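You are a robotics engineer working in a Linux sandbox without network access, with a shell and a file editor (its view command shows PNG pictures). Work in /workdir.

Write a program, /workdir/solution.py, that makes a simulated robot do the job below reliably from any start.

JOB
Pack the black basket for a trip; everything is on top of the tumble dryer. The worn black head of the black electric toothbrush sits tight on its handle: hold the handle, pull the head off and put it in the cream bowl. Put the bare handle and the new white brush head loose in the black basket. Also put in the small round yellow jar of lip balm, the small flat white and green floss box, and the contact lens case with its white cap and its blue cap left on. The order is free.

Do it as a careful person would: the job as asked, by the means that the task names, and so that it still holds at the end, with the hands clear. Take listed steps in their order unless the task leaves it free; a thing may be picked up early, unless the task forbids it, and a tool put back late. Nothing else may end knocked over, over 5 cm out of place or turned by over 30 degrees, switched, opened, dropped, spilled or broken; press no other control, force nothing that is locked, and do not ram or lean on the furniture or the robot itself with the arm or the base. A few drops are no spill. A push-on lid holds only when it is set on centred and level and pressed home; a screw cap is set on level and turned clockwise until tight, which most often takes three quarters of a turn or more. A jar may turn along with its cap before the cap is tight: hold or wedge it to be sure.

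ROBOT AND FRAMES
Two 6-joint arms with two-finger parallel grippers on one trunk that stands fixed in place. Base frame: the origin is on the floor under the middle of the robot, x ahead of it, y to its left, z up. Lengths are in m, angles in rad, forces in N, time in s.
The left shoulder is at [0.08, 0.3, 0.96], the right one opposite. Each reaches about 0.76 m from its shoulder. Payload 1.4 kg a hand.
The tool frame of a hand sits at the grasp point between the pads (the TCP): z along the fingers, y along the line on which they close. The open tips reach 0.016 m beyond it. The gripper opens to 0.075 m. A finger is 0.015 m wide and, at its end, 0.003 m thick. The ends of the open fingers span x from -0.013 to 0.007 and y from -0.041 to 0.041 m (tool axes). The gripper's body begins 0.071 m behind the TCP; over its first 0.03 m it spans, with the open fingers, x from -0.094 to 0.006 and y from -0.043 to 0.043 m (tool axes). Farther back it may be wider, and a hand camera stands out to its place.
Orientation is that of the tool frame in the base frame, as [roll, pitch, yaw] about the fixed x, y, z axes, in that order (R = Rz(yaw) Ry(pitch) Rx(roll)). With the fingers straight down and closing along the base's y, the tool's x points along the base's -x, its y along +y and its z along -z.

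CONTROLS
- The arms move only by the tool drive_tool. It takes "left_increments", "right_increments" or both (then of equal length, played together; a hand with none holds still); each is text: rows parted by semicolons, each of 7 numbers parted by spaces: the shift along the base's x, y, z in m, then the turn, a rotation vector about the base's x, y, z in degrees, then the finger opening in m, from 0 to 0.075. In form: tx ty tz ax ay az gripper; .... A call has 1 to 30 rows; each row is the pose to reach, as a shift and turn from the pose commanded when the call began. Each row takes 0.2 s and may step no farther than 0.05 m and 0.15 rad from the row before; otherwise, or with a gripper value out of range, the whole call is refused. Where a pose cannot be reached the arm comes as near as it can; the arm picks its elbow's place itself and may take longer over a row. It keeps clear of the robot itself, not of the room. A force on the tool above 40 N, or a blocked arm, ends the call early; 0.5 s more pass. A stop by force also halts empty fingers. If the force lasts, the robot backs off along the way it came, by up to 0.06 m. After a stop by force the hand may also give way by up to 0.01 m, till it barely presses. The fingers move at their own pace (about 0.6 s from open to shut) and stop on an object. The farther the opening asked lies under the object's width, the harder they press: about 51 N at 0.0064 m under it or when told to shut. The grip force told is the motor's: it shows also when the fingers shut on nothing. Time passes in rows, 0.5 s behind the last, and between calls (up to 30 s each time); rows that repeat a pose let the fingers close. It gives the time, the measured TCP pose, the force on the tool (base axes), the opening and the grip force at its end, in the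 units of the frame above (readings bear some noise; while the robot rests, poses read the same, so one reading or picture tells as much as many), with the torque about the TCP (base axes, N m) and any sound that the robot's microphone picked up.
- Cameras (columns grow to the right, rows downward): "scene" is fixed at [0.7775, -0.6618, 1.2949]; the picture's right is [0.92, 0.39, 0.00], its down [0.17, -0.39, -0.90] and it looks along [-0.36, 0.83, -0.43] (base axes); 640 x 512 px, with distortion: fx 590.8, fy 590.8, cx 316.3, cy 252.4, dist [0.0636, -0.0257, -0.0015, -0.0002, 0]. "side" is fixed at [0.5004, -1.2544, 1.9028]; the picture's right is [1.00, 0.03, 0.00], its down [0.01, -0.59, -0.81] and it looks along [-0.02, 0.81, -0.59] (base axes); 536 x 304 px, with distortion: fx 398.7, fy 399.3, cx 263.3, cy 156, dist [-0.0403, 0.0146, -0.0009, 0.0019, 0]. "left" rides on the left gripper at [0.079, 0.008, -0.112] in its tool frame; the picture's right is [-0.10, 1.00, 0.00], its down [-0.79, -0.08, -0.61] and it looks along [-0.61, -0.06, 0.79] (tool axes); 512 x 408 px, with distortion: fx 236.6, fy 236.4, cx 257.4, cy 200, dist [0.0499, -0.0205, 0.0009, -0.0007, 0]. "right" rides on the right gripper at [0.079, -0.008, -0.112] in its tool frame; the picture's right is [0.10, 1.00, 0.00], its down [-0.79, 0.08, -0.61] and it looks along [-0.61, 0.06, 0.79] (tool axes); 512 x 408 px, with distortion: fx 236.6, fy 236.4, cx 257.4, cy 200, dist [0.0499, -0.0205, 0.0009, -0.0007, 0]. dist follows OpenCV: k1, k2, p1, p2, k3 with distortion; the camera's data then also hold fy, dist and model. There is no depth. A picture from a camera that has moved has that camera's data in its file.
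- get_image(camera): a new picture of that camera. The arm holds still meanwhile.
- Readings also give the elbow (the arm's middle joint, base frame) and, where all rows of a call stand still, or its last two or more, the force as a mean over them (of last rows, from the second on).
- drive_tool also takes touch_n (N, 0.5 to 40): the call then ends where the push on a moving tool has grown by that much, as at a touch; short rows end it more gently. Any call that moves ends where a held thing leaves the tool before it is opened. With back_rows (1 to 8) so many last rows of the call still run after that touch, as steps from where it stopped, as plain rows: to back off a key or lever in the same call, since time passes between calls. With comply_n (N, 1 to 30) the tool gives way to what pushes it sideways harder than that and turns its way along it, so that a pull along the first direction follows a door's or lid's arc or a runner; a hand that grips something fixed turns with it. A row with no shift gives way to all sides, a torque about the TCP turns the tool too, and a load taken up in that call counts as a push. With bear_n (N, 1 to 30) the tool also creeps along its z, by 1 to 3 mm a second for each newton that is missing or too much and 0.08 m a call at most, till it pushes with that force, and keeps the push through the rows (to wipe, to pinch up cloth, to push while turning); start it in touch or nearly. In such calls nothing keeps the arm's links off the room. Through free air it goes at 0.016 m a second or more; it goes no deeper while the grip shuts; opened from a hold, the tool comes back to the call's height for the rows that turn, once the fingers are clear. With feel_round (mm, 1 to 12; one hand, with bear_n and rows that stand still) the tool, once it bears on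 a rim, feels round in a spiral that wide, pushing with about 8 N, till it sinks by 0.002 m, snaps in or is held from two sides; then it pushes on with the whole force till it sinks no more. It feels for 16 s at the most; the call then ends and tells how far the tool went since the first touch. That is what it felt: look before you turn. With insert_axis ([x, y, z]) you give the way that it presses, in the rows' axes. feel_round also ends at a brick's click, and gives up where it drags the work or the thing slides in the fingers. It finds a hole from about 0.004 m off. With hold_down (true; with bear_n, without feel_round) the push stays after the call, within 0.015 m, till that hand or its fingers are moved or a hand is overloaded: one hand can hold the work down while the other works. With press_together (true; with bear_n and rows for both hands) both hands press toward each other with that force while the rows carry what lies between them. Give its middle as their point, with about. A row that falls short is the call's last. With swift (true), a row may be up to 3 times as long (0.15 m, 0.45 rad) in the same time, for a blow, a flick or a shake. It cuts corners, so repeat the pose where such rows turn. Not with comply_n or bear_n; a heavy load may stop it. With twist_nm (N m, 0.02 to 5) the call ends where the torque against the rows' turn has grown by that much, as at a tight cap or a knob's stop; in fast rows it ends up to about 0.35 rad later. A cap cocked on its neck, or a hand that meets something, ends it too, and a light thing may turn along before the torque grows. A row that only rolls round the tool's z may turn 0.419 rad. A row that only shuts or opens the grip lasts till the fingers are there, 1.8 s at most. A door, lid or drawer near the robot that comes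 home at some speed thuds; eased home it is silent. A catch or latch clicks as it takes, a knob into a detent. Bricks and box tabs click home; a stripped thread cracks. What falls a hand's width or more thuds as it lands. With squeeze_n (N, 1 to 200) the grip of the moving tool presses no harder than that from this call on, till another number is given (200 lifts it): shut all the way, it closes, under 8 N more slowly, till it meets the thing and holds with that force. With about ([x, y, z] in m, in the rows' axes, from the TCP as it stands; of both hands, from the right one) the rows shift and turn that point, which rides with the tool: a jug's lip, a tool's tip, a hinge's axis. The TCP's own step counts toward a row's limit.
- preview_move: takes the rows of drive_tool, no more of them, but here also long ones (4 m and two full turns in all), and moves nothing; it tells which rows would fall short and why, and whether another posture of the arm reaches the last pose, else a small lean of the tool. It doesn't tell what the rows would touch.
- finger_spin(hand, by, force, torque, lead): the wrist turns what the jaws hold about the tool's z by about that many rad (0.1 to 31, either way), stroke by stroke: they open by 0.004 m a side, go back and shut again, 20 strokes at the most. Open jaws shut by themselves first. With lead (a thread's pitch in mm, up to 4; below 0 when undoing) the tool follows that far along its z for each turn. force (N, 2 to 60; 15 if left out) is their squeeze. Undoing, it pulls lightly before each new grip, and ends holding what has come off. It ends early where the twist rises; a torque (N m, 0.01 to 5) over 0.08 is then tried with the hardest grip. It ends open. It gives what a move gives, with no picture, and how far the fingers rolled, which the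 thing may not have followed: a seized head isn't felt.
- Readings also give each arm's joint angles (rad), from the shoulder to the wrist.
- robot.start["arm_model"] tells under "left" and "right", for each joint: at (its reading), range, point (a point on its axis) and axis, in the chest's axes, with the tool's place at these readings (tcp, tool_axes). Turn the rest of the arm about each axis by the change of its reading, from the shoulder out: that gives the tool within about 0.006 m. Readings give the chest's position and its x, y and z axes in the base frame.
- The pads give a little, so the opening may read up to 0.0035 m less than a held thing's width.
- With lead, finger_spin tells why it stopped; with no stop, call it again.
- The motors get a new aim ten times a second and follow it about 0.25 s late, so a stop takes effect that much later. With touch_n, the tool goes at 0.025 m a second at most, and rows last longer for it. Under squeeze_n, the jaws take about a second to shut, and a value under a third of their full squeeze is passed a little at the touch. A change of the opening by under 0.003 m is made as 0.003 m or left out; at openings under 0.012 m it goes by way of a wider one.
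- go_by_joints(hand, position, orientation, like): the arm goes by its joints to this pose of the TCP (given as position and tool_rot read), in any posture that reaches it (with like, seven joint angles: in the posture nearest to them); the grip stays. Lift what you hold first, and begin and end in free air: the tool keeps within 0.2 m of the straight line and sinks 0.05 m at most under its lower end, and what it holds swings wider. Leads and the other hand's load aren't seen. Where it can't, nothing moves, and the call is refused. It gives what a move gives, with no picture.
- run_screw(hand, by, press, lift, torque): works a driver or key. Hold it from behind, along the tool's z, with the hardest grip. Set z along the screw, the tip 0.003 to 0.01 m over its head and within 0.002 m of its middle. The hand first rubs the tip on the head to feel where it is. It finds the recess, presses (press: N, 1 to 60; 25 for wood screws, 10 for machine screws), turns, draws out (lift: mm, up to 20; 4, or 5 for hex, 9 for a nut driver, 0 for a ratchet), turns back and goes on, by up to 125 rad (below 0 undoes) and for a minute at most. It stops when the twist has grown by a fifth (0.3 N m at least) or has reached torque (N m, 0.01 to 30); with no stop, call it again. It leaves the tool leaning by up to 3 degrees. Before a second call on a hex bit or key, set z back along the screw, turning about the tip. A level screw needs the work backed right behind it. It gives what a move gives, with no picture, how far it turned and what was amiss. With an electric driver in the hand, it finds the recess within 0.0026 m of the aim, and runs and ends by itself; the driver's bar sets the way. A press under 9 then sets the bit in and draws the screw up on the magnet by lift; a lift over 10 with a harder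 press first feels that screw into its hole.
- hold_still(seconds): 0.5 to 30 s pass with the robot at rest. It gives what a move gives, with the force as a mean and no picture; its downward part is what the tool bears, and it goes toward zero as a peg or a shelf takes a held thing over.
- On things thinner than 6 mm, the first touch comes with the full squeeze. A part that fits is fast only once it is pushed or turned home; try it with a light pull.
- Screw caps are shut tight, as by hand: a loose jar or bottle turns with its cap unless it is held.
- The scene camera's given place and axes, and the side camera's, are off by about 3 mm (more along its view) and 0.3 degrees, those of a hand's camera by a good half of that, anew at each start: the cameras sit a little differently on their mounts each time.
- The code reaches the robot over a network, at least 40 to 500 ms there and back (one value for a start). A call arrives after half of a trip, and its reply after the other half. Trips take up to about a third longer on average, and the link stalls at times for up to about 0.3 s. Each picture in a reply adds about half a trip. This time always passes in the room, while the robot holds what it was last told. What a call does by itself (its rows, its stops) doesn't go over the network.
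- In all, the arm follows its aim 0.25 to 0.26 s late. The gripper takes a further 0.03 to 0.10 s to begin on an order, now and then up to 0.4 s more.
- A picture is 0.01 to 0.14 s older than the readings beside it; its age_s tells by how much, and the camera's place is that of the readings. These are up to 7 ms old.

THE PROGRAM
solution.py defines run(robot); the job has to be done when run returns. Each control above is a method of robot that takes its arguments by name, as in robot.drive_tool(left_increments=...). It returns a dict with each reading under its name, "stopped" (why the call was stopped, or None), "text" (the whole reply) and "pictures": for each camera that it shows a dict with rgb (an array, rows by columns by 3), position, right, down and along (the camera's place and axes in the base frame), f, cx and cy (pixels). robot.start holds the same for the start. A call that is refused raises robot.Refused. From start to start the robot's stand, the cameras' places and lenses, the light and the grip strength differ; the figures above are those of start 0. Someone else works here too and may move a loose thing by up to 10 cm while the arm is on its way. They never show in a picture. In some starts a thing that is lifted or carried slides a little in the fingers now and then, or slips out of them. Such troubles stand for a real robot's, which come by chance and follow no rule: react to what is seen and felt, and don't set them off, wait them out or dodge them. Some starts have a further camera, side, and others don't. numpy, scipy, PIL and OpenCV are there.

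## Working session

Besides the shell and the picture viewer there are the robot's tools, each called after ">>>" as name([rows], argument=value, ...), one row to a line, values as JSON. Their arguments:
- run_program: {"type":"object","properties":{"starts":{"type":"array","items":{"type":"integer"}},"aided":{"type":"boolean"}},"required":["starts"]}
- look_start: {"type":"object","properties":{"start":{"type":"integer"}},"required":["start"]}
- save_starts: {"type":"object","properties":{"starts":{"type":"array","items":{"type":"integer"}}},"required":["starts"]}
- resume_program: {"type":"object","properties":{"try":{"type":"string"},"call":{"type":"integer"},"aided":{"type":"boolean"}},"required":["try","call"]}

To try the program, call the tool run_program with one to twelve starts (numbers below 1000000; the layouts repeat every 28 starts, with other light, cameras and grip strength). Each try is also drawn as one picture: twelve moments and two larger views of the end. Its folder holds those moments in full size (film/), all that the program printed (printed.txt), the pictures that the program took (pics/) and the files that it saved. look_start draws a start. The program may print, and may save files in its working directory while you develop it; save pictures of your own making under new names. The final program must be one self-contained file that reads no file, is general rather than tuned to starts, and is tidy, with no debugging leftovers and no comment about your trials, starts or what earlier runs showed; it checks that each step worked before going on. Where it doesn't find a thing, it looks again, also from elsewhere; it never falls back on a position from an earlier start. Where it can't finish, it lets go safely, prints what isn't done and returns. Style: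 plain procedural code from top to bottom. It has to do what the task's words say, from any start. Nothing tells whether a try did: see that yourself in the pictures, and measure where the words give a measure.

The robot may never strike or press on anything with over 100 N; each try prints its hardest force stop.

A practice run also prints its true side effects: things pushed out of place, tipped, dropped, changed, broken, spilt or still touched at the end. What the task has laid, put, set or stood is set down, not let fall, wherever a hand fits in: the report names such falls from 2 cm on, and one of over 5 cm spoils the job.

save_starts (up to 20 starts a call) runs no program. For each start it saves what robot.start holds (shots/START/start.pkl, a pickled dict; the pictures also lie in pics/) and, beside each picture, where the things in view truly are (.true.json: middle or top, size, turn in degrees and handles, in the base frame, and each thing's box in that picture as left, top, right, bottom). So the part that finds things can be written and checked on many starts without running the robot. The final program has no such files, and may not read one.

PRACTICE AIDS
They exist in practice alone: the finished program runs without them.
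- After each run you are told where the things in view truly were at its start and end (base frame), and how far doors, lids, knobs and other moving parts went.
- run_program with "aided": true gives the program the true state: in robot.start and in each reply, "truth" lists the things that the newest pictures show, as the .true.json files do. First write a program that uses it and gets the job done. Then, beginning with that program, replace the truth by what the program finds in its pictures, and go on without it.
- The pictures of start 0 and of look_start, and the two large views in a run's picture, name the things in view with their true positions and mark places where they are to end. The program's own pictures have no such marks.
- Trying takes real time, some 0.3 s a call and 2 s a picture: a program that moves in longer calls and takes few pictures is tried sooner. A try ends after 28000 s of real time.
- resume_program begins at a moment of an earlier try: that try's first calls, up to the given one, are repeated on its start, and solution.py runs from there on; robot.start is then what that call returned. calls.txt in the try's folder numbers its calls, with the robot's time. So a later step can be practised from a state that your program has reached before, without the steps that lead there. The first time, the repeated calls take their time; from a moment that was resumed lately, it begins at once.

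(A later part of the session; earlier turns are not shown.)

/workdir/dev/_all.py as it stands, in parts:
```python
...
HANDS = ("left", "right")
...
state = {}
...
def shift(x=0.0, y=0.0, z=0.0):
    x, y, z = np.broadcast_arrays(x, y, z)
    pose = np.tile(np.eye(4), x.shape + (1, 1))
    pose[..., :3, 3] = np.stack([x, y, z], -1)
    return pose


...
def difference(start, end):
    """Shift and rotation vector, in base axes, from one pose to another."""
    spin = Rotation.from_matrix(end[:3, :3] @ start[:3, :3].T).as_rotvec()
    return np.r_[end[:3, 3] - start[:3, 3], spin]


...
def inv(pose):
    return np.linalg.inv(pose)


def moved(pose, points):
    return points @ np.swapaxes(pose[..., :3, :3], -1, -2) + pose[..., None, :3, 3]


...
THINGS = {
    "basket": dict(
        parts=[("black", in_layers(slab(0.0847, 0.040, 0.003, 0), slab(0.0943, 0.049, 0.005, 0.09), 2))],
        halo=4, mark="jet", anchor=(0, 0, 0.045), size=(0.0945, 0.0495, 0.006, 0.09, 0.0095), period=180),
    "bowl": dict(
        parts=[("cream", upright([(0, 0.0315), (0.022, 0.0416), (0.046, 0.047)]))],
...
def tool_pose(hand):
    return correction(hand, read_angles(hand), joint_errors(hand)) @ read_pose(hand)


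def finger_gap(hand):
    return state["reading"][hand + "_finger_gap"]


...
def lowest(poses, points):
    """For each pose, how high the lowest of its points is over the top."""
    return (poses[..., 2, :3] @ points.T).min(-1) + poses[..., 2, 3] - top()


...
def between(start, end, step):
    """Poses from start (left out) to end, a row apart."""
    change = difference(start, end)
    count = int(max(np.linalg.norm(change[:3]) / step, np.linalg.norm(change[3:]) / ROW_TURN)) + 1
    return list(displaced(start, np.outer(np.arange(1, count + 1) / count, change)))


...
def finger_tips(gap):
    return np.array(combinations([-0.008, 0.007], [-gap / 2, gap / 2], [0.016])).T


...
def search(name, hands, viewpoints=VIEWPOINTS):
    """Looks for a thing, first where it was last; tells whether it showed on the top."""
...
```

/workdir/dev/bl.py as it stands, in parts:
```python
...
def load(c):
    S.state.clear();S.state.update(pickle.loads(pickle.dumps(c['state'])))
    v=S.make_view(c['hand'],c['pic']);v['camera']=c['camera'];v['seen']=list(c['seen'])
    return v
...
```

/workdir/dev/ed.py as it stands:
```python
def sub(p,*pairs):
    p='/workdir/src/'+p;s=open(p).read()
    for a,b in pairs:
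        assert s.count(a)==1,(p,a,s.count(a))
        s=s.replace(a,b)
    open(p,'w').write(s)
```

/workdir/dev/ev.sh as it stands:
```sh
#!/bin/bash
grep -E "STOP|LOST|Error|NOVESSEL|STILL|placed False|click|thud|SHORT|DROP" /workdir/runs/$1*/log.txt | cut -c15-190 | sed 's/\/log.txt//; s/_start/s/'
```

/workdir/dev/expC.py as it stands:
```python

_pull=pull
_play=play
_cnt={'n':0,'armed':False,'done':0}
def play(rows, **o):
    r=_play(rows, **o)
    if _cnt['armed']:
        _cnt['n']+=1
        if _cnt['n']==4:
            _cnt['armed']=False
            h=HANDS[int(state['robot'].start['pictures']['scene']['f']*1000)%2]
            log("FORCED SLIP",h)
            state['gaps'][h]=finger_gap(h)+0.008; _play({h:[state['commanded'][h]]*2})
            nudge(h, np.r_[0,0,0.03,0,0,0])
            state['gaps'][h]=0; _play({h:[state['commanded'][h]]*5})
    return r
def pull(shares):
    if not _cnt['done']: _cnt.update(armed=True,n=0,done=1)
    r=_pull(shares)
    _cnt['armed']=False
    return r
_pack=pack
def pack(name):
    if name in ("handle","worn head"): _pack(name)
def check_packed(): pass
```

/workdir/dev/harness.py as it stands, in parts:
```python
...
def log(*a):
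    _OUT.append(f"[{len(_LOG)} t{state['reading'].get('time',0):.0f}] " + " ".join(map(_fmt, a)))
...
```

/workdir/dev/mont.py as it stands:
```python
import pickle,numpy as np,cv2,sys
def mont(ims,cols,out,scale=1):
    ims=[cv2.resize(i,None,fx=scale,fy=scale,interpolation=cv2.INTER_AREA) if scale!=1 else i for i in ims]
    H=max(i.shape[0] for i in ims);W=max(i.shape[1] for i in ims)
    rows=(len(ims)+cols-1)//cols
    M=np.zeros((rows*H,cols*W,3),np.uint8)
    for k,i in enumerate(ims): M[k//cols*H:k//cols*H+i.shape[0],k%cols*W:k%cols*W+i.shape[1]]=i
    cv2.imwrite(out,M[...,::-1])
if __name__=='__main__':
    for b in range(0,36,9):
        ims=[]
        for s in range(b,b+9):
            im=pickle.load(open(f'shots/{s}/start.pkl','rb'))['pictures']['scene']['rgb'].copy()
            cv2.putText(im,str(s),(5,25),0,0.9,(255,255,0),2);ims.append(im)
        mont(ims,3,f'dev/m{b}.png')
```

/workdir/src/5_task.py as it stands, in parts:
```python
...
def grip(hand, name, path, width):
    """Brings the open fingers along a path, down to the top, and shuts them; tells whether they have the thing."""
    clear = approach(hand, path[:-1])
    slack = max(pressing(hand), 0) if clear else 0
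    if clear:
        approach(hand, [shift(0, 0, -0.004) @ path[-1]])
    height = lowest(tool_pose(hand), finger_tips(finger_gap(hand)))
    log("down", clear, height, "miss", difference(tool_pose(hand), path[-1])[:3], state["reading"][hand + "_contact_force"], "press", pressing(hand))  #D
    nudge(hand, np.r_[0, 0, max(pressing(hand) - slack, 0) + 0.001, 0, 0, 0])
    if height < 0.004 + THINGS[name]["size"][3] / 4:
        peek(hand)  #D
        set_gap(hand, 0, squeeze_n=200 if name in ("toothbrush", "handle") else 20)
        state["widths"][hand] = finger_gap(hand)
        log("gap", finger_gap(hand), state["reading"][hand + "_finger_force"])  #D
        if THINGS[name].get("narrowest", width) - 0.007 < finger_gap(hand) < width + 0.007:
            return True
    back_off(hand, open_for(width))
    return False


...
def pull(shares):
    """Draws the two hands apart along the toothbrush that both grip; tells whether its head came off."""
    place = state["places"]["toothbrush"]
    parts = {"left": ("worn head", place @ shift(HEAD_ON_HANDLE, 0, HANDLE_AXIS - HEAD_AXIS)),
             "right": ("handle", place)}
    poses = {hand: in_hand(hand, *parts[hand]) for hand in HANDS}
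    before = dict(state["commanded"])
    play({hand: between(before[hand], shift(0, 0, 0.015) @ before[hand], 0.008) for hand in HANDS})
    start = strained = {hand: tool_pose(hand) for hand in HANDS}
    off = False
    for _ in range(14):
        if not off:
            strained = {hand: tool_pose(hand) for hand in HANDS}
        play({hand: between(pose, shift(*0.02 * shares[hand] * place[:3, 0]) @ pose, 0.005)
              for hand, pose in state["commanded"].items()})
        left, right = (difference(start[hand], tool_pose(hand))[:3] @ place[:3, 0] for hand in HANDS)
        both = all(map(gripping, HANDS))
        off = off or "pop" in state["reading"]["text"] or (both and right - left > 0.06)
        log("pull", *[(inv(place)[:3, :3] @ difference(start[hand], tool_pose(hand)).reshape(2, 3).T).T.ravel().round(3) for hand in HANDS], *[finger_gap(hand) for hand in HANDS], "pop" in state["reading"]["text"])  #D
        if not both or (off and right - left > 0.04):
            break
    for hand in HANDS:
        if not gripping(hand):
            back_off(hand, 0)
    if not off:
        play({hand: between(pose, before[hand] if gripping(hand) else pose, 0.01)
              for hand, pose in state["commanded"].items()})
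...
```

```bash
cd /workdir/dev && cat > t38.py <<'E'
import pickle,sys,numpy as np
from lib import *
start,L=pickle.load(open(f'/workdir/runs/{sys.argv[1]}/log.pkl','rb'))
h=sys.argv[2]
for i in range(int(sys.argv[3]),int(sys.argv[4])):
    n,k,o,s=L[i]
    S.state.update(s); S.state['reading']=o
    print(i,n,{a:(b[-75:] if isinstance(b,str) else b) for a,b in k.items()})
    if n=='drive_tool':
        print('    pos',o[h+'_position'],'f',o[h+'_contact_force'],'tq',o[h+'_ft_torque'],'gap',o[h+'_finger_gap'],'low %.4f'%S.lowest(S.tool_pose(h),S.finger_tips(S.finger_gap(h))),o['stopped'],np.round(o[h+'_joint angles'],2))
E
python t38.py 049_start106 left 47 55; grep -l "force on the tool" ../runs/0[23]*/log.txt | wc -l; ls ../runs/0[23]*/log.txt | wc -l;  grep "force on the tool" ../runs/02[6-9]*/log.txt ../runs/03*/log.txt | cut -c1-120
```

```text
47 drive_tool {'left_increments': '42261 0.03600; 0.02366 -0.01636 -0.09859 4.64882 -2.31076 -95.42314 0.03600'}
    pos [0.3602, 0.3399, 0.9262] f [-0.5, -0.4, 0.7] tq [0.08, 0.02, 0.03] gap 0.0362 low 0.0556 None [-0.17  0.09  0.    1.93  1.13  1.26 -1.89]
48 get_image {'camera': 'left'}
49 drive_tool {'left_increments': '15400 0.03600; -0.00400 -0.00819 -0.02758 -0.01102 1.04456 -0.23101 0.03600'}
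    pos [0.3553, 0.3325, 0.8985] f [0.4, 0.7, 2.1] tq [0.03, 0.02, -0.04] gap 0.0362 low 0.0279 None [-0.14  0.1   0.    2.03  1.02  1.26 -1.87]
50 drive_tool {'left_increments': ' 0.03005 0.03600; 0.00026 -0.00622 -0.01680 0.04992 0.41335 0.06010 0.03600'}
    pos [0.3572, 0.3293, 0.8911] f [3.0, 6.2, 9.5] tq [-0.97, 0.58, -0.27] gap 0.0362 low 0.0204 None [-0.13  0.12  0.    2.04  0.99  1.26 -1.86]
51 drive_tool {'left_increments': '.05994 0.03600; -0.00205 -0.00664 -0.02455 -0.01339 0.30694 0.08991 0.03600'}
    pos [0.3555, 0.3237, 0.8697] f [0.3, 0.8, 1.7] tq [-0.02, -0.06, 0.03] gap 0.0358 low -0.0013 stopped in row 3 (left hand): the force on the tool passed its limit at 40 N (the readings are from after the stop); the commanded pose is now the measured one [-0.11  0.14  0.    2.1   0.91  1.26 -1.84]
52 drive_tool {'left_increments': '0.00000 0.00000 0.00100 0.00000 0.00000 0.00000 0.03600'}
    pos [0.3554, 0.3237, 0.8698] f [0.8, 0.8, 1.2] tq [-0.11, 0.01, -0.01] gap 0.0358 low -0.0012 None [-0.11  0.14  0.    2.1   0.91  1.26 -1.84]
53 get_image {'camera': 'left'}
54 drive_tool {'squeeze_n': 200, 'left_increments': '00 0.00000 0.00000; 0.00000 0.00000 0.00000 0.00000 0.00000 0.00000 0.00000'}
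    pos [0.3534, 0.3232, 0.87] f [0.6, 1.2, 0.3] tq [0.0, -0.08, -0.01] gap 0.0099 low -0.0008 None [-0.11  0.14  0.    2.1   0.92  1.26 -1.84]
0
76
```

```bash
cd /workdir && python - <<'E'
import glob,re,numpy as np,collections
for f in sorted(glob.glob('/workdir/runs/02[6-9]_*/log.txt')+glob.glob('/workdir/runs/03[0-9]_*/log.txt')+glob.glob('/workdir/runs/049_*/log.txt')):
    L=open(f).read().splitlines()
    for i,l in enumerate(L):
        if 'set down toothbrush' in l:
            held=re.search(r'held tooth (\S+)',L[i+1])
            for m in L[i:i+12]:
                if '] look ' in m:
                    t=re.search(r'\|tooth (\S+)',m); print(f.split('/')[-2],held and held.group(1),m.split()[0],m.split()[3],t and t.group(1)); break
E
```

```text
027_start62 8,5,1 [150 left 5,9,1
027_start63 6,4,3 [145 left 9,5,177
027_start64 2,-4,0 [174 left 1,4,0
027_start65 -0,-6,5 [148 left -2,-7,9
027_start66 1,2,10 [146 left -2,8,13
027_start67 7,1,2 [147 left 3,2,5
027_start68 1,-3,1 [147 left 0,1,0
027_start69 -2,-3,-4 [144 left 1,-5,177
027_start70 -3,3,5 [151 left -6,5,178
027_start71 9,1,1 [148 left 9,3,0
027_start72 -1,-1,3 [148 left -1,1,174
027_start73 2,-6,4 [148 left -3,3,14
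028_start72 -1,2,5 [146 left 0,2,-0
028_start73 1,-1,5 [148 left -4,5,174
028_start74 -2,2,-1 [147 left -7,3,5
028_start75 -4,-5,-5 [146 left -4,-1,180
028_start76 7,0,1 [150 left 6,-0,3
028_start77 3,11,-8 [179 left -1,19,176
028_start78 3,-4,-1 [147 left -1,-1,2
028_start79 7,1,1 [149 left 8,-4,-0
028_start80 5,5,-2 [147 left 1,5,-180
028_start81 -0,-3,-0 [147 left -0,-3,1
032_start100 -4,2,4 [147 left 1,5,3
032_start102 -3,7,-1 [146 left -9,7,178
037_start100 -2,2,4 [147 left 1,5,3
037_start102 -5,3,-3 [149 left None
037_start49 3,6,-7 [148 left 1,11,3
037_start62 9,7,3 [150 left 6,11,5
037_start70 -5,3,1 [148 left -5,4,1
037_start73 0,-2,4 [148 left -6,5,177
039_start106 None [129 left -4,-2,2
039_start108 None [134 left 2,9,2
049_start104 6,2,-3 [51 left 6,-0,178
049_start105 13,3,-2 [65 left -2,7,0
049_start105 3,7,-1 [89 right None
049_start105 1,9,-2 [169 right None
049_start106 8,-6,9 [49 left None
049_start107 -1,10,-3 [49 left 6,2,32
049_start108 14,7,-3 [61 left None
049_start109 0,-0,-9 [49 left 7,4,0
```

```bash
cd /workdir/dev && python - <<'E'
from ed import sub
sub('5_task.py',("""    if height < 0.004 + THINGS[name]["size"][3] / 4:""","""    if height < 0.55 * THINGS[name]["size"][3]:"""))
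s=open('expC.py').read()
s=s.replace("h=HANDS[int(state['robot'].start['pictures']['scene']['f']*1000)%2]","h='right'")
s=s[:s.index('_pack=pack')]
open('expC.py','w').write(s)
E
cd .. && python dev/build.py dev/expC.py
```

```text
1807 lines
```

>>> run_program(starts=[105,106,108,110,112], aided=true)

```text
start 105: the program ran to its end; ended at 384 s after 243 calls; force stops 0; side effects: none; picture: runs/050_start105/film.png
truly, at the start (base frame, m): electric toothbrush middle [0.556, 0.12, 0.866], turned -90.0 degrees; black brush basket top [0.53, -0.02, 0.853], turned 0.0 degrees; lip balm jar middle [0.59, -0.13, 0.863], turned -90.0 degrees; sealed floss box middle [0.52, 0.22, 0.858], turned -90.0 degrees; contact lens case middle [0.5, -0.14, 0.856], turned 0.0 degrees; new brush head middle [0.569, -0.231, 0.856], turned 0.0 degrees; tumble dryer start button middle [0.354, -0.235, 0.76], slid to -0.0 (shut 0.0, open 0.002); tumble dryer water tank middle [0.428, 0.208, 0.768], slid to 0.0 (shut 0.0, open 0.2); washing machine start button middle [0.374, 0.395, 0.76], slid to -0.0 (shut 0.0, open 0.002); white lens case cap middle [0.484, -0.14, 0.86], turned 0.0 degrees; worn brush head middle [0.439, 0.12, 0.865], turned -90.0 degrees; blue lens case cap middle [0.516, -0.14, 0.86], turned 0.0 degrees; tumble dryer power button middle [0.354, -0.13, 0.76], slid to -0.0 (shut 0.0, open 0.002); washing machine power button middle [0.374, 0.5, 0.76], slid to -0.0 (shut 0.0, open 0.002); lather bowl middle [0.65, 0.22, 0.873], turned -90.0 degrees; tumble dryer program dial middle [0.346, 0.025, 0.776], turned to 0.0 degrees (shut 0.0, open 315.0)
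truly, at the end (base frame, m): electric toothbrush middle [0.541, -0.032, 0.898], turned 76.0 degrees; black brush basket top [0.53, -0.021, 0.853], turned 0.0 degrees; lip balm jar middle [0.574, -0.004, 0.867], turned -69.0 degrees; sealed floss box middle [0.509, -0.033, 0.862], turned -178.0 degrees; new brush head middle [0.497, 0.008, 0.876], turned -65.0 degrees; tumble dryer start button middle [0.354, -0.235, 0.76], slid to -0.0 (shut 0.0, open 0.002); tumble dryer water tank middle [0.428, 0.208, 0.768], slid to 0.0 (shut 0.0, open 0.2); tumble dryer power button middle [0.354, -0.13, 0.76], slid to -0.0 (shut 0.0, open 0.002); worn brush head middle [0.642, 0.221, 0.88], turned -48.0 degrees; blue hand towel middle [0.631, 0.485, 0.858], its own corners [[0.478, 0.384, 0.855], [0.778, 0.384, 0.854], [0.779, 0.392, 0.863], [0.481, 0.393, 0.864]], 58% lying open; lather bowl middle [0.65, 0.219, 0.873], turned -91.0 degrees; tumble dryer program dial middle [0.346, 0.025, 0.776], turned to 0.0 degrees (shut 0.0, open 315.0); blue lens case cap middle [0.527, -0.006, 0.881], turned 82.0 degrees; black brush basket middle [0.53, -0.021, 0.895], turned 0.0 degrees
truly, parts that move: tumble dryer start button slides from 0 (shut) to 2 (open) mm: -0 at the start, -0 to -0 on the way, -0 at the end; tumble dryer water tank slides from 0 (shut) to 200 (open) mm: 0 at the start, 0 to 0 on the way, 0 at the end; washing machine start button slides from 0 (shut) to 2 (open) mm: -0 at the start, -0 to -0 on the way, -0 at the end; tumble dryer power button slides from 0 (shut) to 2 (open) mm: -0 at the start, -0 to -0 on the way, -0 at the end; washing machine power button slides from 0 (shut) to 2 (open) mm: -0 at the start, -0 to -0 on the way, -0 at the end; tumble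 dryer program dial turns from 0 (shut) to 315 (open) degrees: 0 at the start, 0 to 0 on the way, 0 at the end; toothbrush power button slides from 0 (shut) to 3 (open) mm: -0 at the start, -0 to -0 on the way, -0 at the end; tumble dryer door turns from 0 (shut) to 130 (open) degrees: 0 at the start, 0 to 0 on the way, 0 at the end

start 106: the program ran to its end; ended at 340 s after 242 calls; force stops 0; side effects: none; picture: runs/050_start106/film.png
truly, at the start (base frame, m): electric toothbrush middle [0.506, 0.22, 0.866], turned -90.0 degrees; black brush basket top [0.48, 0.08, 0.853], turned 0.0 degrees; lip balm jar middle [0.54, -0.03, 0.863], turned -90.0 degrees; sealed floss box middle [0.47, 0.32, 0.858], turned -90.0 degrees; contact lens case middle [0.45, -0.04, 0.856], turned 0.0 degrees; new brush head middle [0.519, -0.131, 0.856], turned 0.0 degrees; worn brush head middle [0.389, 0.22, 0.865], turned -90.0 degrees; tumble dryer water tank middle [0.378, 0.308, 0.768], slid to 0.0 (shut 0.0, open 0.2); lather bowl middle [0.6, 0.32, 0.873], turned -90.0 degrees; tumble dryer start button middle [0.304, -0.135, 0.76], slid to -0.0 (shut 0.0, open 0.002); tumble dryer program dial middle [0.296, 0.125, 0.776], turned to 0.0 degrees (shut 0.0, open 315.0); black brush basket middle [0.48, 0.08, 0.895], turned 0.0 degrees; washing machine start button middle [0.324, 0.495, 0.76], slid to -0.0 (shut 0.0, open 0.002); white lens case cap middle [0.434, -0.04, 0.86], turned 0.0 degrees; blue lens case cap middle [0.466, -0.04, 0.86], turned 0.0 degrees; tumble dryer power button middle [0.304, -0.03, 0.76], slid to -0.0 (shut 0.0, open 0.002)
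truly, at the end (base frame, m): electric toothbrush middle [0.489, 0.081, 0.892], turned 125.0 degrees; lip balm jar middle [0.519, 0.09, 0.867], turned -78.0 degrees; sealed floss box middle [0.445, 0.073, 0.862], turned 179.0 degrees; new brush head middle [0.437, 0.091, 0.876], turned -71.0 degrees; tumble dryer water tank middle [0.378, 0.308, 0.768], slid to 0.0 (shut 0.0, open 0.2); washing machine start button middle [0.324, 0.495, 0.76], slid to -0.0 (shut 0.0, open 0.002); lather bowl middle [0.601, 0.32, 0.873], turned -89.0 degrees; worn brush head middle [0.617, 0.312, 0.882], turned 168.0 degrees; blue lens case cap middle [0.488, 0.102, 0.864], turned 97.0 degrees; black brush basket middle [0.479, 0.08, 0.895], turned 0.0 degrees; tumble dryer program dial middle [0.296, 0.125, 0.776], turned to 0.0 degrees (shut 0.0, open 315.0); tumble dryer start button middle [0.304, -0.135, 0.76], slid to -0.0 (shut 0.0, open 0.002); white lens case cap middle [0.492, 0.071, 0.864], turned 97.0 degrees; washing machine power button middle [0.324, 0.6, 0.76], slid to -0.0 (shut 0.0, open 0.002); blue hand towel middle [0.581, 0.585, 0.858], its own corners [[0.428, 0.484, 0.855], [0.728, 0.484, 0.854], [0.729, 0.492, 0.863], [0.431, 0.493, 0.864]], 58% lying open; tumble dryer power button middle [0.304, -0.03, 0.76], slid to -0.0 (shut 0.0, open 0.002)
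truly, parts that move: tumble dryer water tank slides from 0 (shut) to 200 (open) mm: 0 at the start, 0 to 0 on the way, 0 at the end; tumble dryer start button slides from 0 (shut) to 2 (open) mm: -0 at the start, -0 to -0 on the way, -0 at the end; tumble dryer program dial turns from 0 (shut) to 315 (open) degrees: 0 at the start, 0 to 0 on the way, 0 at the end; washing machine start button slides from 0 (shut) to 2 (open) mm: -0 at the start, -0 to -0 on the way, -0 at the end; tumble dryer power button slides from 0 (shut) to 2 (open) mm: -0 at the start, -0 to -0 on the way, -0 at the end; washing machine power button slides from 0 (shut) to 2 (open) mm: -0 at the start, -0 to -0 on the way, -0 at the end; toothbrush power button slides from 0 (shut) to 3 (open) mm: -0 at the start, -0 to -0 on the way, -0 at the end

start 108: the program ran to its end; ended at 371 s after 242 calls; force stops 0; side effects: none; picture: runs/050_start108/film.png
truly, at the start (base frame, m): electric toothbrush middle [0.556, 0.12, 0.866], turned -90.0 degrees; black brush basket top [0.53, -0.02, 0.853], turned 0.0 degrees; lip balm jar middle [0.59, -0.13, 0.863], turned -90.0 degrees; sealed floss box middle [0.52, 0.22, 0.858], turned -90.0 degrees; contact lens case middle [0.5, -0.14, 0.856], turned 0.0 degrees; new brush head middle [0.569, -0.231, 0.856], turned 0.0 degrees; tumble dryer start button middle [0.354, -0.235, 0.76], slid to -0.0 (shut 0.0, open 0.002); tumble dryer water tank middle [0.428, 0.208, 0.768], slid to 0.0 (shut 0.0, open 0.2); washing machine start button middle [0.374, 0.395, 0.76], slid to -0.0 (shut 0.0, open 0.002); white lens case cap middle [0.484, -0.14, 0.86], turned 0.0 degrees; worn brush head middle [0.439, 0.12, 0.865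], turned -90.0 degrees; blue lens case cap middle [0.516, -0.14, 0.86], turned 0.0 degrees; tumble dryer power button middle [0.354, -0.13, 0.76], slid to -0.0 (shut 0.0, open 0.002); washing machine power button middle [0.374, 0.5, 0.76], slid to -0.0 (shut 0.0, open 0.002); lather bowl middle [0.65, 0.22, 0.873], turned -90.0 degrees; blue hand towel middle [0.631, 0.485, 0.858], its own corners [[0.478, 0.384, 0.855], [0.778, 0.384, 0.854], [0.779, 0.392, 0.863], [0.481, 0.393, 0.864]], 58% lying open
truly, at the end (base frame, m): electric toothbrush middle [0.528, -0.046, 0.884], turned -90.0 degrees; black brush basket top [0.529, -0.019, 0.853], turned 0.0 degrees; lip balm jar middle [0.582, -0.014, 0.867], turned -52.0 degrees; sealed floss box middle [0.512, -0.028, 0.862], turned -180.0 degrees; new brush head middle [0.501, 0.014, 0.87], turned -98.0 degrees; tumble dryer start button middle [0.354, -0.235, 0.76], slid to -0.0 (shut 0.0, open 0.002); tumble dryer water tank middle [0.428, 0.208, 0.768], slid to 0.0 (shut 0.0, open 0.2); tumble dryer power button middle [0.354, -0.13, 0.76], slid to -0.0 (shut 0.0, open 0.002); blue hand towel middle [0.631, 0.485, 0.858], its own corners [[0.478, 0.384, 0.855], [0.778, 0.384, 0.854], [0.779, 0.392, 0.863], [0.481, 0.393, 0.864]], 58% lying open; worn brush head middle [0.656, 0.233, 0.883], turned 18.0 degrees; lather bowl middle [0.65, 0.221, 0.873], turned -91.0 degrees; black brush basket middle [0.529, -0.019, 0.895], turned 0.0 degrees; blue lens case cap middle [0.549, 0.003, 0.864], turned 91.0 degrees
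truly, parts that move: tumble dryer start button slides from 0 (shut) to 2 (open) mm: -0 at the start, -0 to -0 on the way, -0 at the end; tumble dryer water tank slides from 0 (shut) to 200 (open) mm: 0 at the start, 0 to 0 on the way, 0 at the end; washing machine start button slides from 0 (shut) to 2 (open) mm: -0 at the start, -0 to -0 on the way, -0 at the end; tumble dryer power button slides from 0 (shut) to 2 (open) mm: -0 at the start, -0 to -0 on the way, -0 at the end; washing machine power button slides from 0 (shut) to 2 (open) mm: -0 at the start, -0 to -0 on the way, -0 at the end; tumble dryer program dial turns from 0 (shut) to 315 (open) degrees: 0 at the start, 0 to 0 on the way, 0 at the end; toothbrush power button slides from 0 (shut) to 3 (open) mm: -0 at the start, -0 to 2.5 on the way, -0 at the end; washing machine program dial turns from 0 (shut) to 315 (open) degrees: 0 at the start, 0 to 0 on the way, 0 at the end

start 110: the program ran to its end; ended at 370 s after 235 calls; force stops 0; side effects: none; picture: runs/050_start110/film.png
truly, at the start (base frame, m): electric toothbrush middle [0.506, 0.17, 0.866], turned -90.0 degrees; black brush basket top [0.48, 0.03, 0.853], turned 0.0 degrees; lip balm jar middle [0.54, -0.08, 0.863], turned -90.0 degrees; sealed floss box middle [0.47, 0.27, 0.858], turned -90.0 degrees; contact lens case middle [0.45, -0.09, 0.856], turned 0.0 degrees; new brush head middle [0.519, -0.181, 0.856], turned 0.0 degrees; tumble dryer water tank middle [0.378, 0.258, 0.768], slid to 0.0 (shut 0.0, open 0.2); worn brush head middle [0.389, 0.17, 0.865], turned -90.0 degrees; tumble dryer start button middle [0.304, -0.185, 0.76], slid to -0.0 (shut 0.0, open 0.002); washing machine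 start button middle [0.324, 0.445, 0.76], slid to -0.0 (shut 0.0, open 0.002); lather bowl middle [0.6, 0.27, 0.873], turned -90.0 degrees; white lens case cap middle [0.434, -0.09, 0.86], turned 0.0 degrees; blue lens case cap middle [0.466, -0.09, 0.86], turned 0.0 degrees; tumble dryer power button middle [0.304, -0.08, 0.76], slid to -0.0 (shut 0.0, open 0.002); tumble dryer program dial middle [0.296, 0.075, 0.776], turned to 0.0 degrees (shut 0.0, open 315.0); black brush basket middle [0.48, 0.03, 0.895], turned 0.0 degrees
truly, at the end (base frame, m): electric toothbrush middle [0.484, 0.02, 0.884], turned 82.0 degrees; black brush basket top [0.48, 0.03, 0.853], turned 0.0 degrees; lip balm jar middle [0.531, 0.046, 0.867], turned -82.0 degrees; sealed floss box middle [0.445, 0.023, 0.862], turned 179.0 degrees; new brush head middle [0.461, 0.051, 0.871], turned -61.0 degrees; washing machine start button middle [0.324, 0.445, 0.76], slid to -0.0 (shut 0.0, open 0.002); tumble dryer water tank middle [0.378, 0.258, 0.768], slid to 0.0 (shut 0.0, open 0.2); tumble dryer start button middle [0.304, -0.185, 0.76], slid to -0.0 (shut 0.0, open 0.002); lather bowl middle [0.6, 0.27, 0.873], turned -90.0 degrees; worn brush head middle [0.613, 0.272, 0.882], turned 162.0 degrees; blue hand towel middle [0.581, 0.535, 0.858], its own corners [[0.428, 0.434, 0.855], [0.728, 0.434, 0.854], [0.729, 0.442, 0.863], [0.431, 0.443, 0.864]], 58% lying open; tumble dryer power button middle [0.304, -0.08, 0.76], slid to -0.0 (shut 0.0, open 0.002); tumble dryer program dial middle [0.296, 0.075, 0.776], turned to 0.0 degrees (shut 0.0, open 315.0); blue lens case cap middle [0.494, 0.046, 0.864], turned 86.0 degrees; black brush basket middle [0.48, 0.03, 0.895], turned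 0.0 degrees; washing machine program dial middle [0.316, 0.705, 0.776], turned to 0.0 degrees (shut 0.0, open 315.0)
truly, parts that move: tumble dryer water tank slides from 0 (shut) to 200 (open) mm: 0 at the start, 0 to 0 on the way, 0 at the end; tumble dryer start button slides from 0 (shut) to 2 (open) mm: -0 at the start, -0 to -0 on the way, -0 at the end; washing machine start button slides from 0 (shut) to 2 (open) mm: -0 at the start, -0 to -0 on the way, -0 at the end; tumble dryer power button slides from 0 (shut) to 2 (open) mm: -0 at the start, -0 to -0 on the way, -0 at the end; tumble dryer program dial turns from 0 (shut) to 315 (open) degrees: 0 at the start, 0 to 0 on the way, 0 at the end; toothbrush power button slides from 0 (shut) to 3 (open) mm: -0 at the start, -0 to -0 on the way, -0 at the end; washing machine program dial turns from 0 (shut) to 315 (open) degrees: 0 at the start, 0 to 0 on the way, 0 at the end

start 112: the program ran to its end; ended at 410 s after 241 calls; force stops 0; side effects: none; picture: runs/050_start112/film.png
truly, at the start (base frame, m): electric toothbrush middle [0.556, 0.12, 0.866], turned -90.0 degrees; black brush basket top [0.53, -0.02, 0.853], turned 0.0 degrees; lip balm jar middle [0.59, -0.13, 0.863], turned -90.0 degrees; sealed floss box middle [0.52, 0.22, 0.858], turned -90.0 degrees; contact lens case middle [0.5, -0.14, 0.856], turned 0.0 degrees; new brush head middle [0.569, -0.231, 0.856], turned 0.0 degrees; tumble dryer start button middle [0.354, -0.235, 0.76], slid to -0.0 (shut 0.0, open 0.002); tumble dryer water tank middle [0.428, 0.208, 0.768], slid to 0.0 (shut 0.0, open 0.2); washing machine start button middle [0.374, 0.395, 0.76], slid to -0.0 (shut 0.0, open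 0.002); white lens case cap middle [0.484, -0.14, 0.86], turned 0.0 degrees; worn brush head middle [0.439, 0.12, 0.865], turned -90.0 degrees; blue lens case cap middle [0.516, -0.14, 0.86], turned 0.0 degrees; tumble dryer power button middle [0.354, -0.13, 0.76], slid to -0.0 (shut 0.0, open 0.002); washing machine power button middle [0.374, 0.5, 0.76], slid to -0.0 (shut 0.0, open 0.002); lather bowl middle [0.65, 0.22, 0.873], turned -90.0 degrees; tumble dryer program dial middle [0.346, 0.025, 0.776], turned to 0.0 degrees (shut 0.0, open 315.0)
truly, at the end (base frame, m): electric toothbrush middle [0.521, -0.046, 0.884], turned -90.0 degrees; black brush basket top [0.53, -0.021, 0.853], turned 0.0 degrees; lip balm jar middle [0.576, -0.004, 0.867], turned -53.0 degrees; sealed floss box middle [0.505, -0.03, 0.862], turned -179.0 degrees; new brush head middle [0.502, 0.007, 0.869], turned -85.0 degrees; tumble dryer start button middle [0.354, -0.235, 0.76], slid to -0.0 (shut 0.0, open 0.002); tumble dryer water tank middle [0.428, 0.208, 0.768], slid to 0.0 (shut 0.0, open 0.2); tumble dryer power button middle [0.354, -0.13, 0.76], slid to -0.0 (shut 0.0, open 0.002); blue hand towel middle [0.631, 0.485, 0.858], its own corners [[0.478, 0.384, 0.855], [0.778, 0.384, 0.854], [0.779, 0.392, 0.863], [0.481, 0.393, 0.864]], 58% lying open; washing machine program dial middle [0.366, 0.655, 0.776], turned to 0.0 degrees (shut 0.0, open 315.0); lather bowl middle [0.65, 0.22, 0.873], turned -90.0 degrees; worn brush head middle [0.662, 0.226, 0.881], turned 5.0 degrees; tumble dryer program dial middle [0.346, 0.025, 0.776], turned to 0.0 degrees (shut 0.0, open 315.0); white lens case cap middle [0.542, -0.039, 0.864], turned 91.0 degrees; black brush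 basket middle [0.53, -0.021, 0.895], turned 0.0 degrees
truly, parts that move: tumble dryer start button slides from 0 (shut) to 2 (open) mm: -0 at the start, -0 to -0 on the way, -0 at the end; tumble dryer water tank slides from 0 (shut) to 200 (open) mm: 0 at the start, 0 to 0 on the way, 0 at the end; washing machine start button slides from 0 (shut) to 2 (open) mm: -0 at the start, -0 to -0 on the way, -0 at the end; tumble dryer power button slides from 0 (shut) to 2 (open) mm: -0 at the start, -0 to -0 on the way, -0 at the end; washing machine power button slides from 0 (shut) to 2 (open) mm: -0 at the start, -0 to -0 on the way, -0 at the end; tumble dryer program dial turns from 0 (shut) to 315 (open) degrees: 0 at the start, 0 to 0 on the way, 0 at the end; washing machine program dial turns from 0 (shut) to 315 (open) degrees: 0 at the start, 0 to 0 on the way, 0 at the end; toothbrush power button slides from 0 (shut) to 3 (open) mm: -0 at the start, -0 to -0 on the way, -0 at the end
```

```bash
cd /workdir; bash dev/ev.sh 050; grep -n "grasp toothbrush" runs/050_start108/log.txt | head -1; awk '/grasp toothbrush/{f=1} f' runs/050_start108/log.txt | cut -c1-200 | head -90
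```

```text
050s106:[207 t292] SHORT right hand out of reach, approached as far as the arm can: row 2 (row 2: the arm is stretched; short by 0.005 m and 0.07
050s106:[208 t293] SHORT right hand out of reach, approached as far as the arm can: row 1 (row 1: the arm is stretched; short by 0.007 m and 0.03
050s108:[174 t271] HEARD heard: click
050s112:[160 t278] SHORT right hand out of reach, approached as far as the arm can: row 1 (row 1: the arm can't take that pose from this posture;
74:[115 t179] grasp toothbrush left <0.517,0.126,0.865|-0,34,-0>
[115 t179] grasp toothbrush left <0.517,0.126,0.865|-0,34,-0>
[115 t179] travel left 16 margin 0.0020 top 1.02
[117 t183] look left  |baske 8,3,1 |mug 16,3 |bowl 13,15 |tooth 5,6,1
[120 t187] down True 0.0011 miss [-0.0038,0.0018,-0.0012] [-5.4, 2.7, 0.8] press 0.0060
[122 t188] peek left  |baske 8,3,1 |bowl 13,15
[123 t189] gap 0.0273 51
[123 t189] handover plan [0.4382,0.2088,0.1482] [-25.,-34.]
[123 t189] travel left 12 margin 0.0020 top 1.019
[124 t193] travel right 28 margin 0.0020 top 1.02
[130 t207] peek right  |baske 8,3,1 |bowl 13,15 ||held tooth 3,8,1 y-1 t33/87 foot0.984
[131 t208] handover gap 0.0269
[133 t212] travel left 12 margin 0.0020 top 1.065
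[134 t215] pull plan [0.4186,0.1517] [-103.,25.,36.,-10.] 0.0000
[134 t215] travel right 25 margin 0.0005 top 1.013
[139 t229] set down toothbrush (-0.115,0.169,0.000|-104,t0) [-0.0001,-0.0002,-0.0066] 0.0165
[141 t230] peek right  |baske 8,3,1 |bowl 13,15 ||held tooth 6,4,-4 y173 t0/93 foot0.85
[145 t234] down True 0.0041 miss [0.0002,-0.0002,-0.0033] [4.4, 4.4, 5.8] press 0.0036
[147 t235] peek right  |baske 8,3,1 |bowl 13,15
[148 t237] gap 0.0269 50.9
[148 t237] grasp toothbrush left <0.443,0.256,0.865|-103,25,0>
[148 t237] travel left 18 margin 0.0018 top 1.019
[151 t244] look left  |baske 8,3,1 |tooth 2,10,179
[154 t248] down True 0.0006 miss [-0.0018,0.,-0.0008] [0.4, 1.2, 2.5] press 0.0054
[156 t249] peek left  |baske 8,3,1 |bowl 13,15
[157 t250] gap 0.0094 50.6
[159 t253] pull [0.009,-0.004,0.002,-0.018,-0.03,-0.001] [0.013,-0.003,0.001,0.003,0.01,-0.003] 0.0094 0.0269 False
[160 t255] pull [0.019,-0.006,0.003,-0.027,-0.069,-0.002] [0.026,-0.005,0.002,0.01,0.032,0.005] 0.0094 0.0269 False
[161 t257] FORCED SLIP right
[164 t261] pull [0.01,-0.004,0.003,-0.02,-0.044,0.008] [0.062,-0.003,0.03,0.001,-0.006,0.004] 0.0094 0.0000 False
[166 t264] grasp toothbrush right <0.414,0.148,0.869|78,36,-10>
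[166 t264] travel right 7 margin 0.0020 top 0.9616
[168 t266] look right  |baske 8,3,1 |bowl 7,8
[171 t270] down True 0.0036 miss [-0.0002,0.0014,-0.0035] [-4.9, -7.2, 1.6] press 0.0104
[173 t271] peek right  |baske 8,3,1 |bowl 7,8
[174 t271] HEARD heard: click
[174 t273] gap 0.0269 50.9
[176 t276] pull [0.007,-0.003,0.,-0.011,-0.015,-0.008] [0.01,-0.001,-0.001,0.007,0.024,-0.005] 0.0094 0.0269 False
[177 t277] pull [0.017,-0.005,0.002,-0.023,-0.056,-0.01] [0.022,-0.004,0.,0.007,0.047,0.002] 0.0097 0.0269 False
[178 t279] pull [0.028,-0.006,0.005,-0.026,-0.094,-0.014] [0.035,-0.004,0.004,0.012,0.073,0.01] 0.0094 0.0269 False
[179 t281] pull [0.038,-0.006,0.007,-0.026,-0.136,-0.017] [0.047,-0.004,0.007,0.018,0.102,0.019] 0.0094 0.0269 False
[180 t281] HEARD heard: pop
[180 t283] pull [-0.001,-0.004,0.,-0.016,0.001,0.009] [0.097,-0.001,-0.004,-0.01,0.005,-0.002] 0.0094 0.0269 True
[180 t283] plan worn head left [-0.0012,0.0165,0.0209] [-66.,11.,31.,13.] 0.0088
[180 t283] travel left 17 margin 0.0020 top 0.9562
[182 t288] look left  |bowl 1,15 ||held worn  -3,22,4 y-11 t46/78 foot0.92 ||held handl 10,16,-0 y89 t6/96 foot0.85
[188 t295] placed True <0.006,0.003,0.043|-73,11,31> miss [-0.0008,-0.0009,-0.001] [0.5, -0.6, 1.2] 0.0087
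[189 t295] peek left  |baske 8,3,1 |bowl 2,15 ||held worn  -3,25,3 y-25 t38/68 foot0.866 ||held handl 9,17,-1 y89 t6/97 foot0.85
[196 t302] peek left  |baske 8,3,1 |bowl 1,14 ||held handl 9,16,-0 y89 t6/97 foot0.85
[196 t302] travel left 19 margin 0.0020 top 1.02
[197 t307] travel right 13 margin 0.0003 top 0.9262
[201 t314] set down handle (-0.040,0.184,0.000|-129,t0) [-0.0051,-0.0041,-0.0085] 0.0232
[203 t315] peek right  |baske 8,3,1 |bowl 1,14 ||held handl 18,15,6 y-28 t2/89 foot0.85
[207 t319] down True 0.0046 miss [-0.0019,-0.0006,-0.0032] [-6.8, -10.2, 1.5] press 0.0151
[209 t320] peek right  |baske 8,3,1 |bowl 1,14
[210 t322] gap 0.0269 50.8
[211 t322] look right  |bowl 18,12 ||held handl 16,15,5 y3 t0/90 foot0.849
[211 t322] slide -0.0300 -0.0165 0.4717 0.6543
[211 t322] slide -0.0200 -0.0167 0.5094 0.6625
[211 t322] slide -0.0100 -0.0162 0.4717 0.6543
[211 t322] slide 0.0000 0.0113 0.5758 0.7795
[211 t322] slide 0.0100 0.0113 0.5758 0.7795
[211 t322] slide 0.0200 0.0169 0.7672 0.8000
[211 t322] slide 0.0300 0.0113 0.5758 0.7795
[212 t322] peek right  |baske 8,3,1 |bowl 18,12 ||held handl 5,2,5 y3 t0/90 foot0.849
[212 t322] plan handle right [-0.0026,-0.0036,0.0204] [-36.,40.,0.,7.] 0.0167
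[212 t322] travel right 19 margin 0.0020 top 1.028
[214 t330] look right  |baske 7,2,1 |mug 17,-2 |bowl 12,5 ||held handl 8,-0,2 y-167 t19/87 foot0.962
[220 t338] placed True <0.006,-0.002,0.054|-6,40,0> miss [-0.0042,-0.0026,-0.0073] [-3.3, -1.8, 1.6] 0.0100
[221 t338] peek right  |baske 7,2,1 |bowl 12,5 ||held handl 8,1,2 y-178 t16/90 foot0.876
[228 t345] peek right  |baske 7,3,1 |bowl 12,5
[228 t345] travel left 7 margin 0.0020 top 1.04
[230 t347] look left  |baske 7,3,1 |bowl 2,12
[230 t347] travel left 8 margin 0.0020 top 1.039
[232 t350] look left  |baske 7,3,1 |bowl 4,10
[232 t350] travel left 10 margin 0.0020 top 1.01
[234 t354] look left  |baske 8,3,1 |bowl 5,9
[234 t354] travel left 10 margin 0.0020 top 1.02
[235 t357] travel right 16 margin 0.0020 top 1.04
[237 t361] look right  |baske 9,4,1
[237 t361] travel right 8 margin 0.0020 top 1.046
[239 t364] look right  |baske 9,6,1 |mug 20,13
[239 t364] travel right 10 margin 0.0020 top 1.009
[241 t368] look right  |baske 10,7,1 |mug 24,11
[241 t368] travel right 10 margin 0.0020 top 1.02
[242 t371] packed ['floss', 'lip balm', 'lens case', 'new head', 'worn head', 'handle']
cpu 29
```

```bash
cd /workdir && grep -c "" /dev/null; grep "click" runs/0[23]*/log.txt | cut -c1-120; cd dev; cat > t39.py <<'E'
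import pickle,glob,numpy as np
from lib import *
for f in sorted(glob.glob('/workdir/runs/02[78]*/log.pkl')+glob.glob('/workdir/runs/03*/log.pkl')+glob.glob('/workdir/runs/050*/log.pkl')):
    start,L=pickle.load(open(f,'rb'))
    out=[]
    for i,(n,k,o,s) in enumerate(L):
        if k.get('squeeze_n')==200 and 'right_increments' in k:
            T=L[i-1][2].get('truth') or []
            b=[t for t in T if t['name']=='toothbrush power button' and 'centre' in t]
            h=[t for t in T if t['name']=='electric toothbrush' and 'centre' in t]
            S.state.update(s);S.state['reading']=o
            if h:
                c=S.moved(S.inv(S.tool_pose('right')),np.array([h[0]['centre']]))[0]
                bb=S.moved(S.inv(S.tool_pose('right')),np.array([b[0]['centre']]))[0] if b else None
                out.append(f"[{i}] c{(c*1e3).round().astype(int)} b{None if bb is None else (bb*1e3).round().astype(int)} {'CLICK' if 'click' in o['text'] else ''}")
    print(f.split('/')[-2],*out)
E
python t39.py
```

```text
0
runs/021_start36/log.txt:[123 t187] HEARD heard: click
runs/021_start38/log.txt:[167 t253] HEARD heard: click, click
runs/024_start48/log.txt:[191 t342] HEARD heard: click
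runs/025_start60/log.txt:[122 t168] HEARD heard: click
runs/028_start77/log.txt:[141 t203] HEARD heard: click, click
runs/037_start73/log.txt:[196 t317] HEARD heard: click, click
027_start62 [130] c[-21   7  -2] b[-49  20  10]  [147] c[ 6 13  8] bNone  [190] c[ 1  5 18] bNone 
027_start63 [126] c[-20  -1   2] b[-48  12  13]  [142] c[ 0 15 10] b[-24  28  27]  [187] c[ 2 10 11] b[-22  25  29] 
027_start64 [154] c[-20   1   8] b[-49  13  19]  [171] c[-3  9 11] bNone  [215] c[ 3  9 13] bNone 
027_start65 [127] c[-11   1  16] b[-41  13  26]  [144] c[-7  8 12] bNone  [189] c[-3 18 13] bNone 
027_start66 [127] c[-17   0   6] b[-45  13  19]  [143] c[ 1  9 13] b[-24  23  32]  [188] c[ 1  3 14] b[-22  17  33] 
027_start67 [126] c[-16  -1   7] b[-45  12  17]  [143] c[-4 13  7] b[-29  28  24]  [188] c[ 1 13 11] bNone 
027_start68 [127] c[-15   3   9] b[-43  15  20]  [144] c[-4  8 12] bNone  [190] c[ 2 10 13] bNone 
027_start69 [125] c[-12   1  13] b[-42  14  23]  [141] c[-6  7 11] b[-30  22  28]  [184] c[-12   8  17] b[-36  22  36] 
027_start70 [130] c[-10   0   9] b[-38  12  19]  [147] c[ 0  4 12] b[-24  19  30]  [195] c[ 0  2 20] bNone 
027_start71 [128] c[-18   5   6] b[-47  17  17]  [145] c[-3 17 12] b[-28  30  31]  [188] c[ 5 12 11] b[-18  26  29] 
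027_start72 [129] c[-12   0  13] b[-41  13  23]  [145] c[-2  7 13] bNone  [189] c[-8  6 21] bNone 
027_start73 [128] c[-21  -1   9] b[-49  11  22]  [145] c[-6 10 16] bNone  [195] c[ 4  6 19] bNone 
028_start72 [127] c[-12   1   9] b[-41  13  20]  [143] c[3 7 8] bNone  [188] c[-5  6 17] bNone 
028_start73 [128] c[-18   0   7] b[-46  13  19]  [145] c[-2  9 15] bNone  [191] c[ 6  3 22] bNone 
028_start74 [126] c[-10   3   5] b[-39  15  15]  [143] c[-2  5 12] bNone  [189] c[-2  8 17] bNone 
028_start75 [127] c[-15  -1  13] b[-43  13  24]  [143] c[-5 -5  7] b[-32   9  18]  [191] c[-9 10  3] b[-36  26  16] 
028_start76 [130] c[-20   2   7] b[-49  14  18]  [147] c[-1 16 13] b[-26  31  30]  [191] c[-2 14 14] b[-25  28  33] 
028_start77 [159] c[-18   3 -11] b[-47  16   1]  [176] c[6 8 9] b[-20  20  26]  [223] c[ 0 -4 14] bNone 
028_start78 [128] c[-15  -2   7] b[-44  12  19]  [144] c[-8  9 10] b[-34  23  26]  [190] c[-6  3  4] bNone 
028_start79 [129] c[-12   3   8] b[-42  15  18]  [146] c[ 2 11  8] bNone  [191] c[-2 15 22] bNone 
028_start80 [127] c[-17   5   0] b[-46  17  11]  [144] c[ 3 14  8] b[-22  28  25]  [189] c[ 2  7 12] bNone 
028_start81 [128] c[-20   0  11] b[-48  13  22]  [144] c[-6  3  6] bNone  [189] c[-3 11  3] bNone 
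032_start100 [128] c[-11  -1   8] b[-40  12  19]  [144] c[3 3 8] bNone  [189] c[-1  6 16] bNone 
032_start102 [126] c[-7  4 -2] b[-36  17  10]  [143] c[4 3 9] b[-20  17  28]  [190] c[-3  1 15] bNone 
037_start100 [127] c[-10  -1   9] b[-39  12  20]  [144] c[3 4 8] bNone  [188] c[-3  6 16] bNone 
037_start102 [129] c[-10   3  -1] b[-39  16  10]  [146] c[ 1  2 10] b[-25  16  26]  [193] c[-3  0 17] bNone 
037_start49 [128] c[-19   5  -4] b[-47  18   8]  [145] c[ 3 10  5] b[-22  23  22]  [190] c[7 3 8] bNone 
037_start62 [129] c[-22   9   0] b[-50  20  11]  [146] c[ 8 15 11] b[-16  28  28] 
037_start70 [128] c[-10   0   6] b[-39  12  17]  [145] c[ 2  3 12] bNone  [193] c[-3  3 21] bNone 
037_start73 [128] c[-19   0   6] b[-47  12  17]  [145] c[-1 10 15] b[-26  24  34]  [192] c[ 2  5 17] bNone 
039_start106 [112] c[-15  -2   9] bNone  [126] c[-10   8   8] bNone  [169] c[-9  1  7] bNone  [181] c[-8 -8  7] bNone 
039_start108 [116] c[-16   3   1] bNone  [131] c[ 2 10  6] bNone  [171] c[7 4 7] bNone 
050_start105 [129] c[-17   3  -7] b[-45  16   6]  [146] c[-1  8  9] b[-25  21  28]  [171] c[15  2  3] b[-10  16  20]  [210] c[ 9  4 10] bNone 
050_start106 [130] c[-15   0   6] b[-43  12  18]  [146] c[-7  4 18] b[-31  18  37]  [171] c[18 -3 10] b[-7 12 26]  [210] c[ 8 -4 12] b[-14   9  32] 
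050_start108 [130] c[-17   3   1] b[-46  15  13]  [147] c[ 0 13  8] b[-25  26  26]  [173] c[15  5  0] b[-12  18  15] CLICK [209] c[14  9  0] b[-9 22 19] 
050_start110 [127] c[-22   1  10] b[-51  13  21]  [143] c[-4 13 15] bNone  [168] c[-2  8 13] b[-25  23  31]  [203] c[ 3 20 13] bNone 
050_start112 [129] c[-14   1  13] b[-43  13  23]  [146] c[-8 10 13] bNone  [171] c[3 6 8] b[-21  21  24]  [208] c[ 3 15  2] bNone 
```

```bash
cd /workdir/dev && python - <<'E'
from ed import sub
sub('5_task.py',
("""    before = dict(state["commanded"])
    play({hand: between(before[hand], shift(0, 0, 0.015) @ before[hand], 0.008) for hand in HANDS})
""","""    before, at_rest = dict(state["commanded"]), {hand: tool_pose(hand) for hand in HANDS}
    play({hand: between(before[hand], shift(0, 0, 0.015) @ before[hand], 0.008) for hand in HANDS})
"""),
("""              for hand, pose in state["commanded"].items()})
        return False
""","""              for hand, pose in state["commanded"].items()})
        for hand in filter(gripping, HANDS):
            state["places"]["toothbrush"] = shift(*difference(at_rest[hand], tool_pose(hand))[:2]) @ place
        return False
"""))
E
cd .. && python dev/build.py dev/expC.py; awk 'length>120 && !/#D/ {print FILENAME": "FNR": "length}' src/*.py
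```

```text
1809 lines
```

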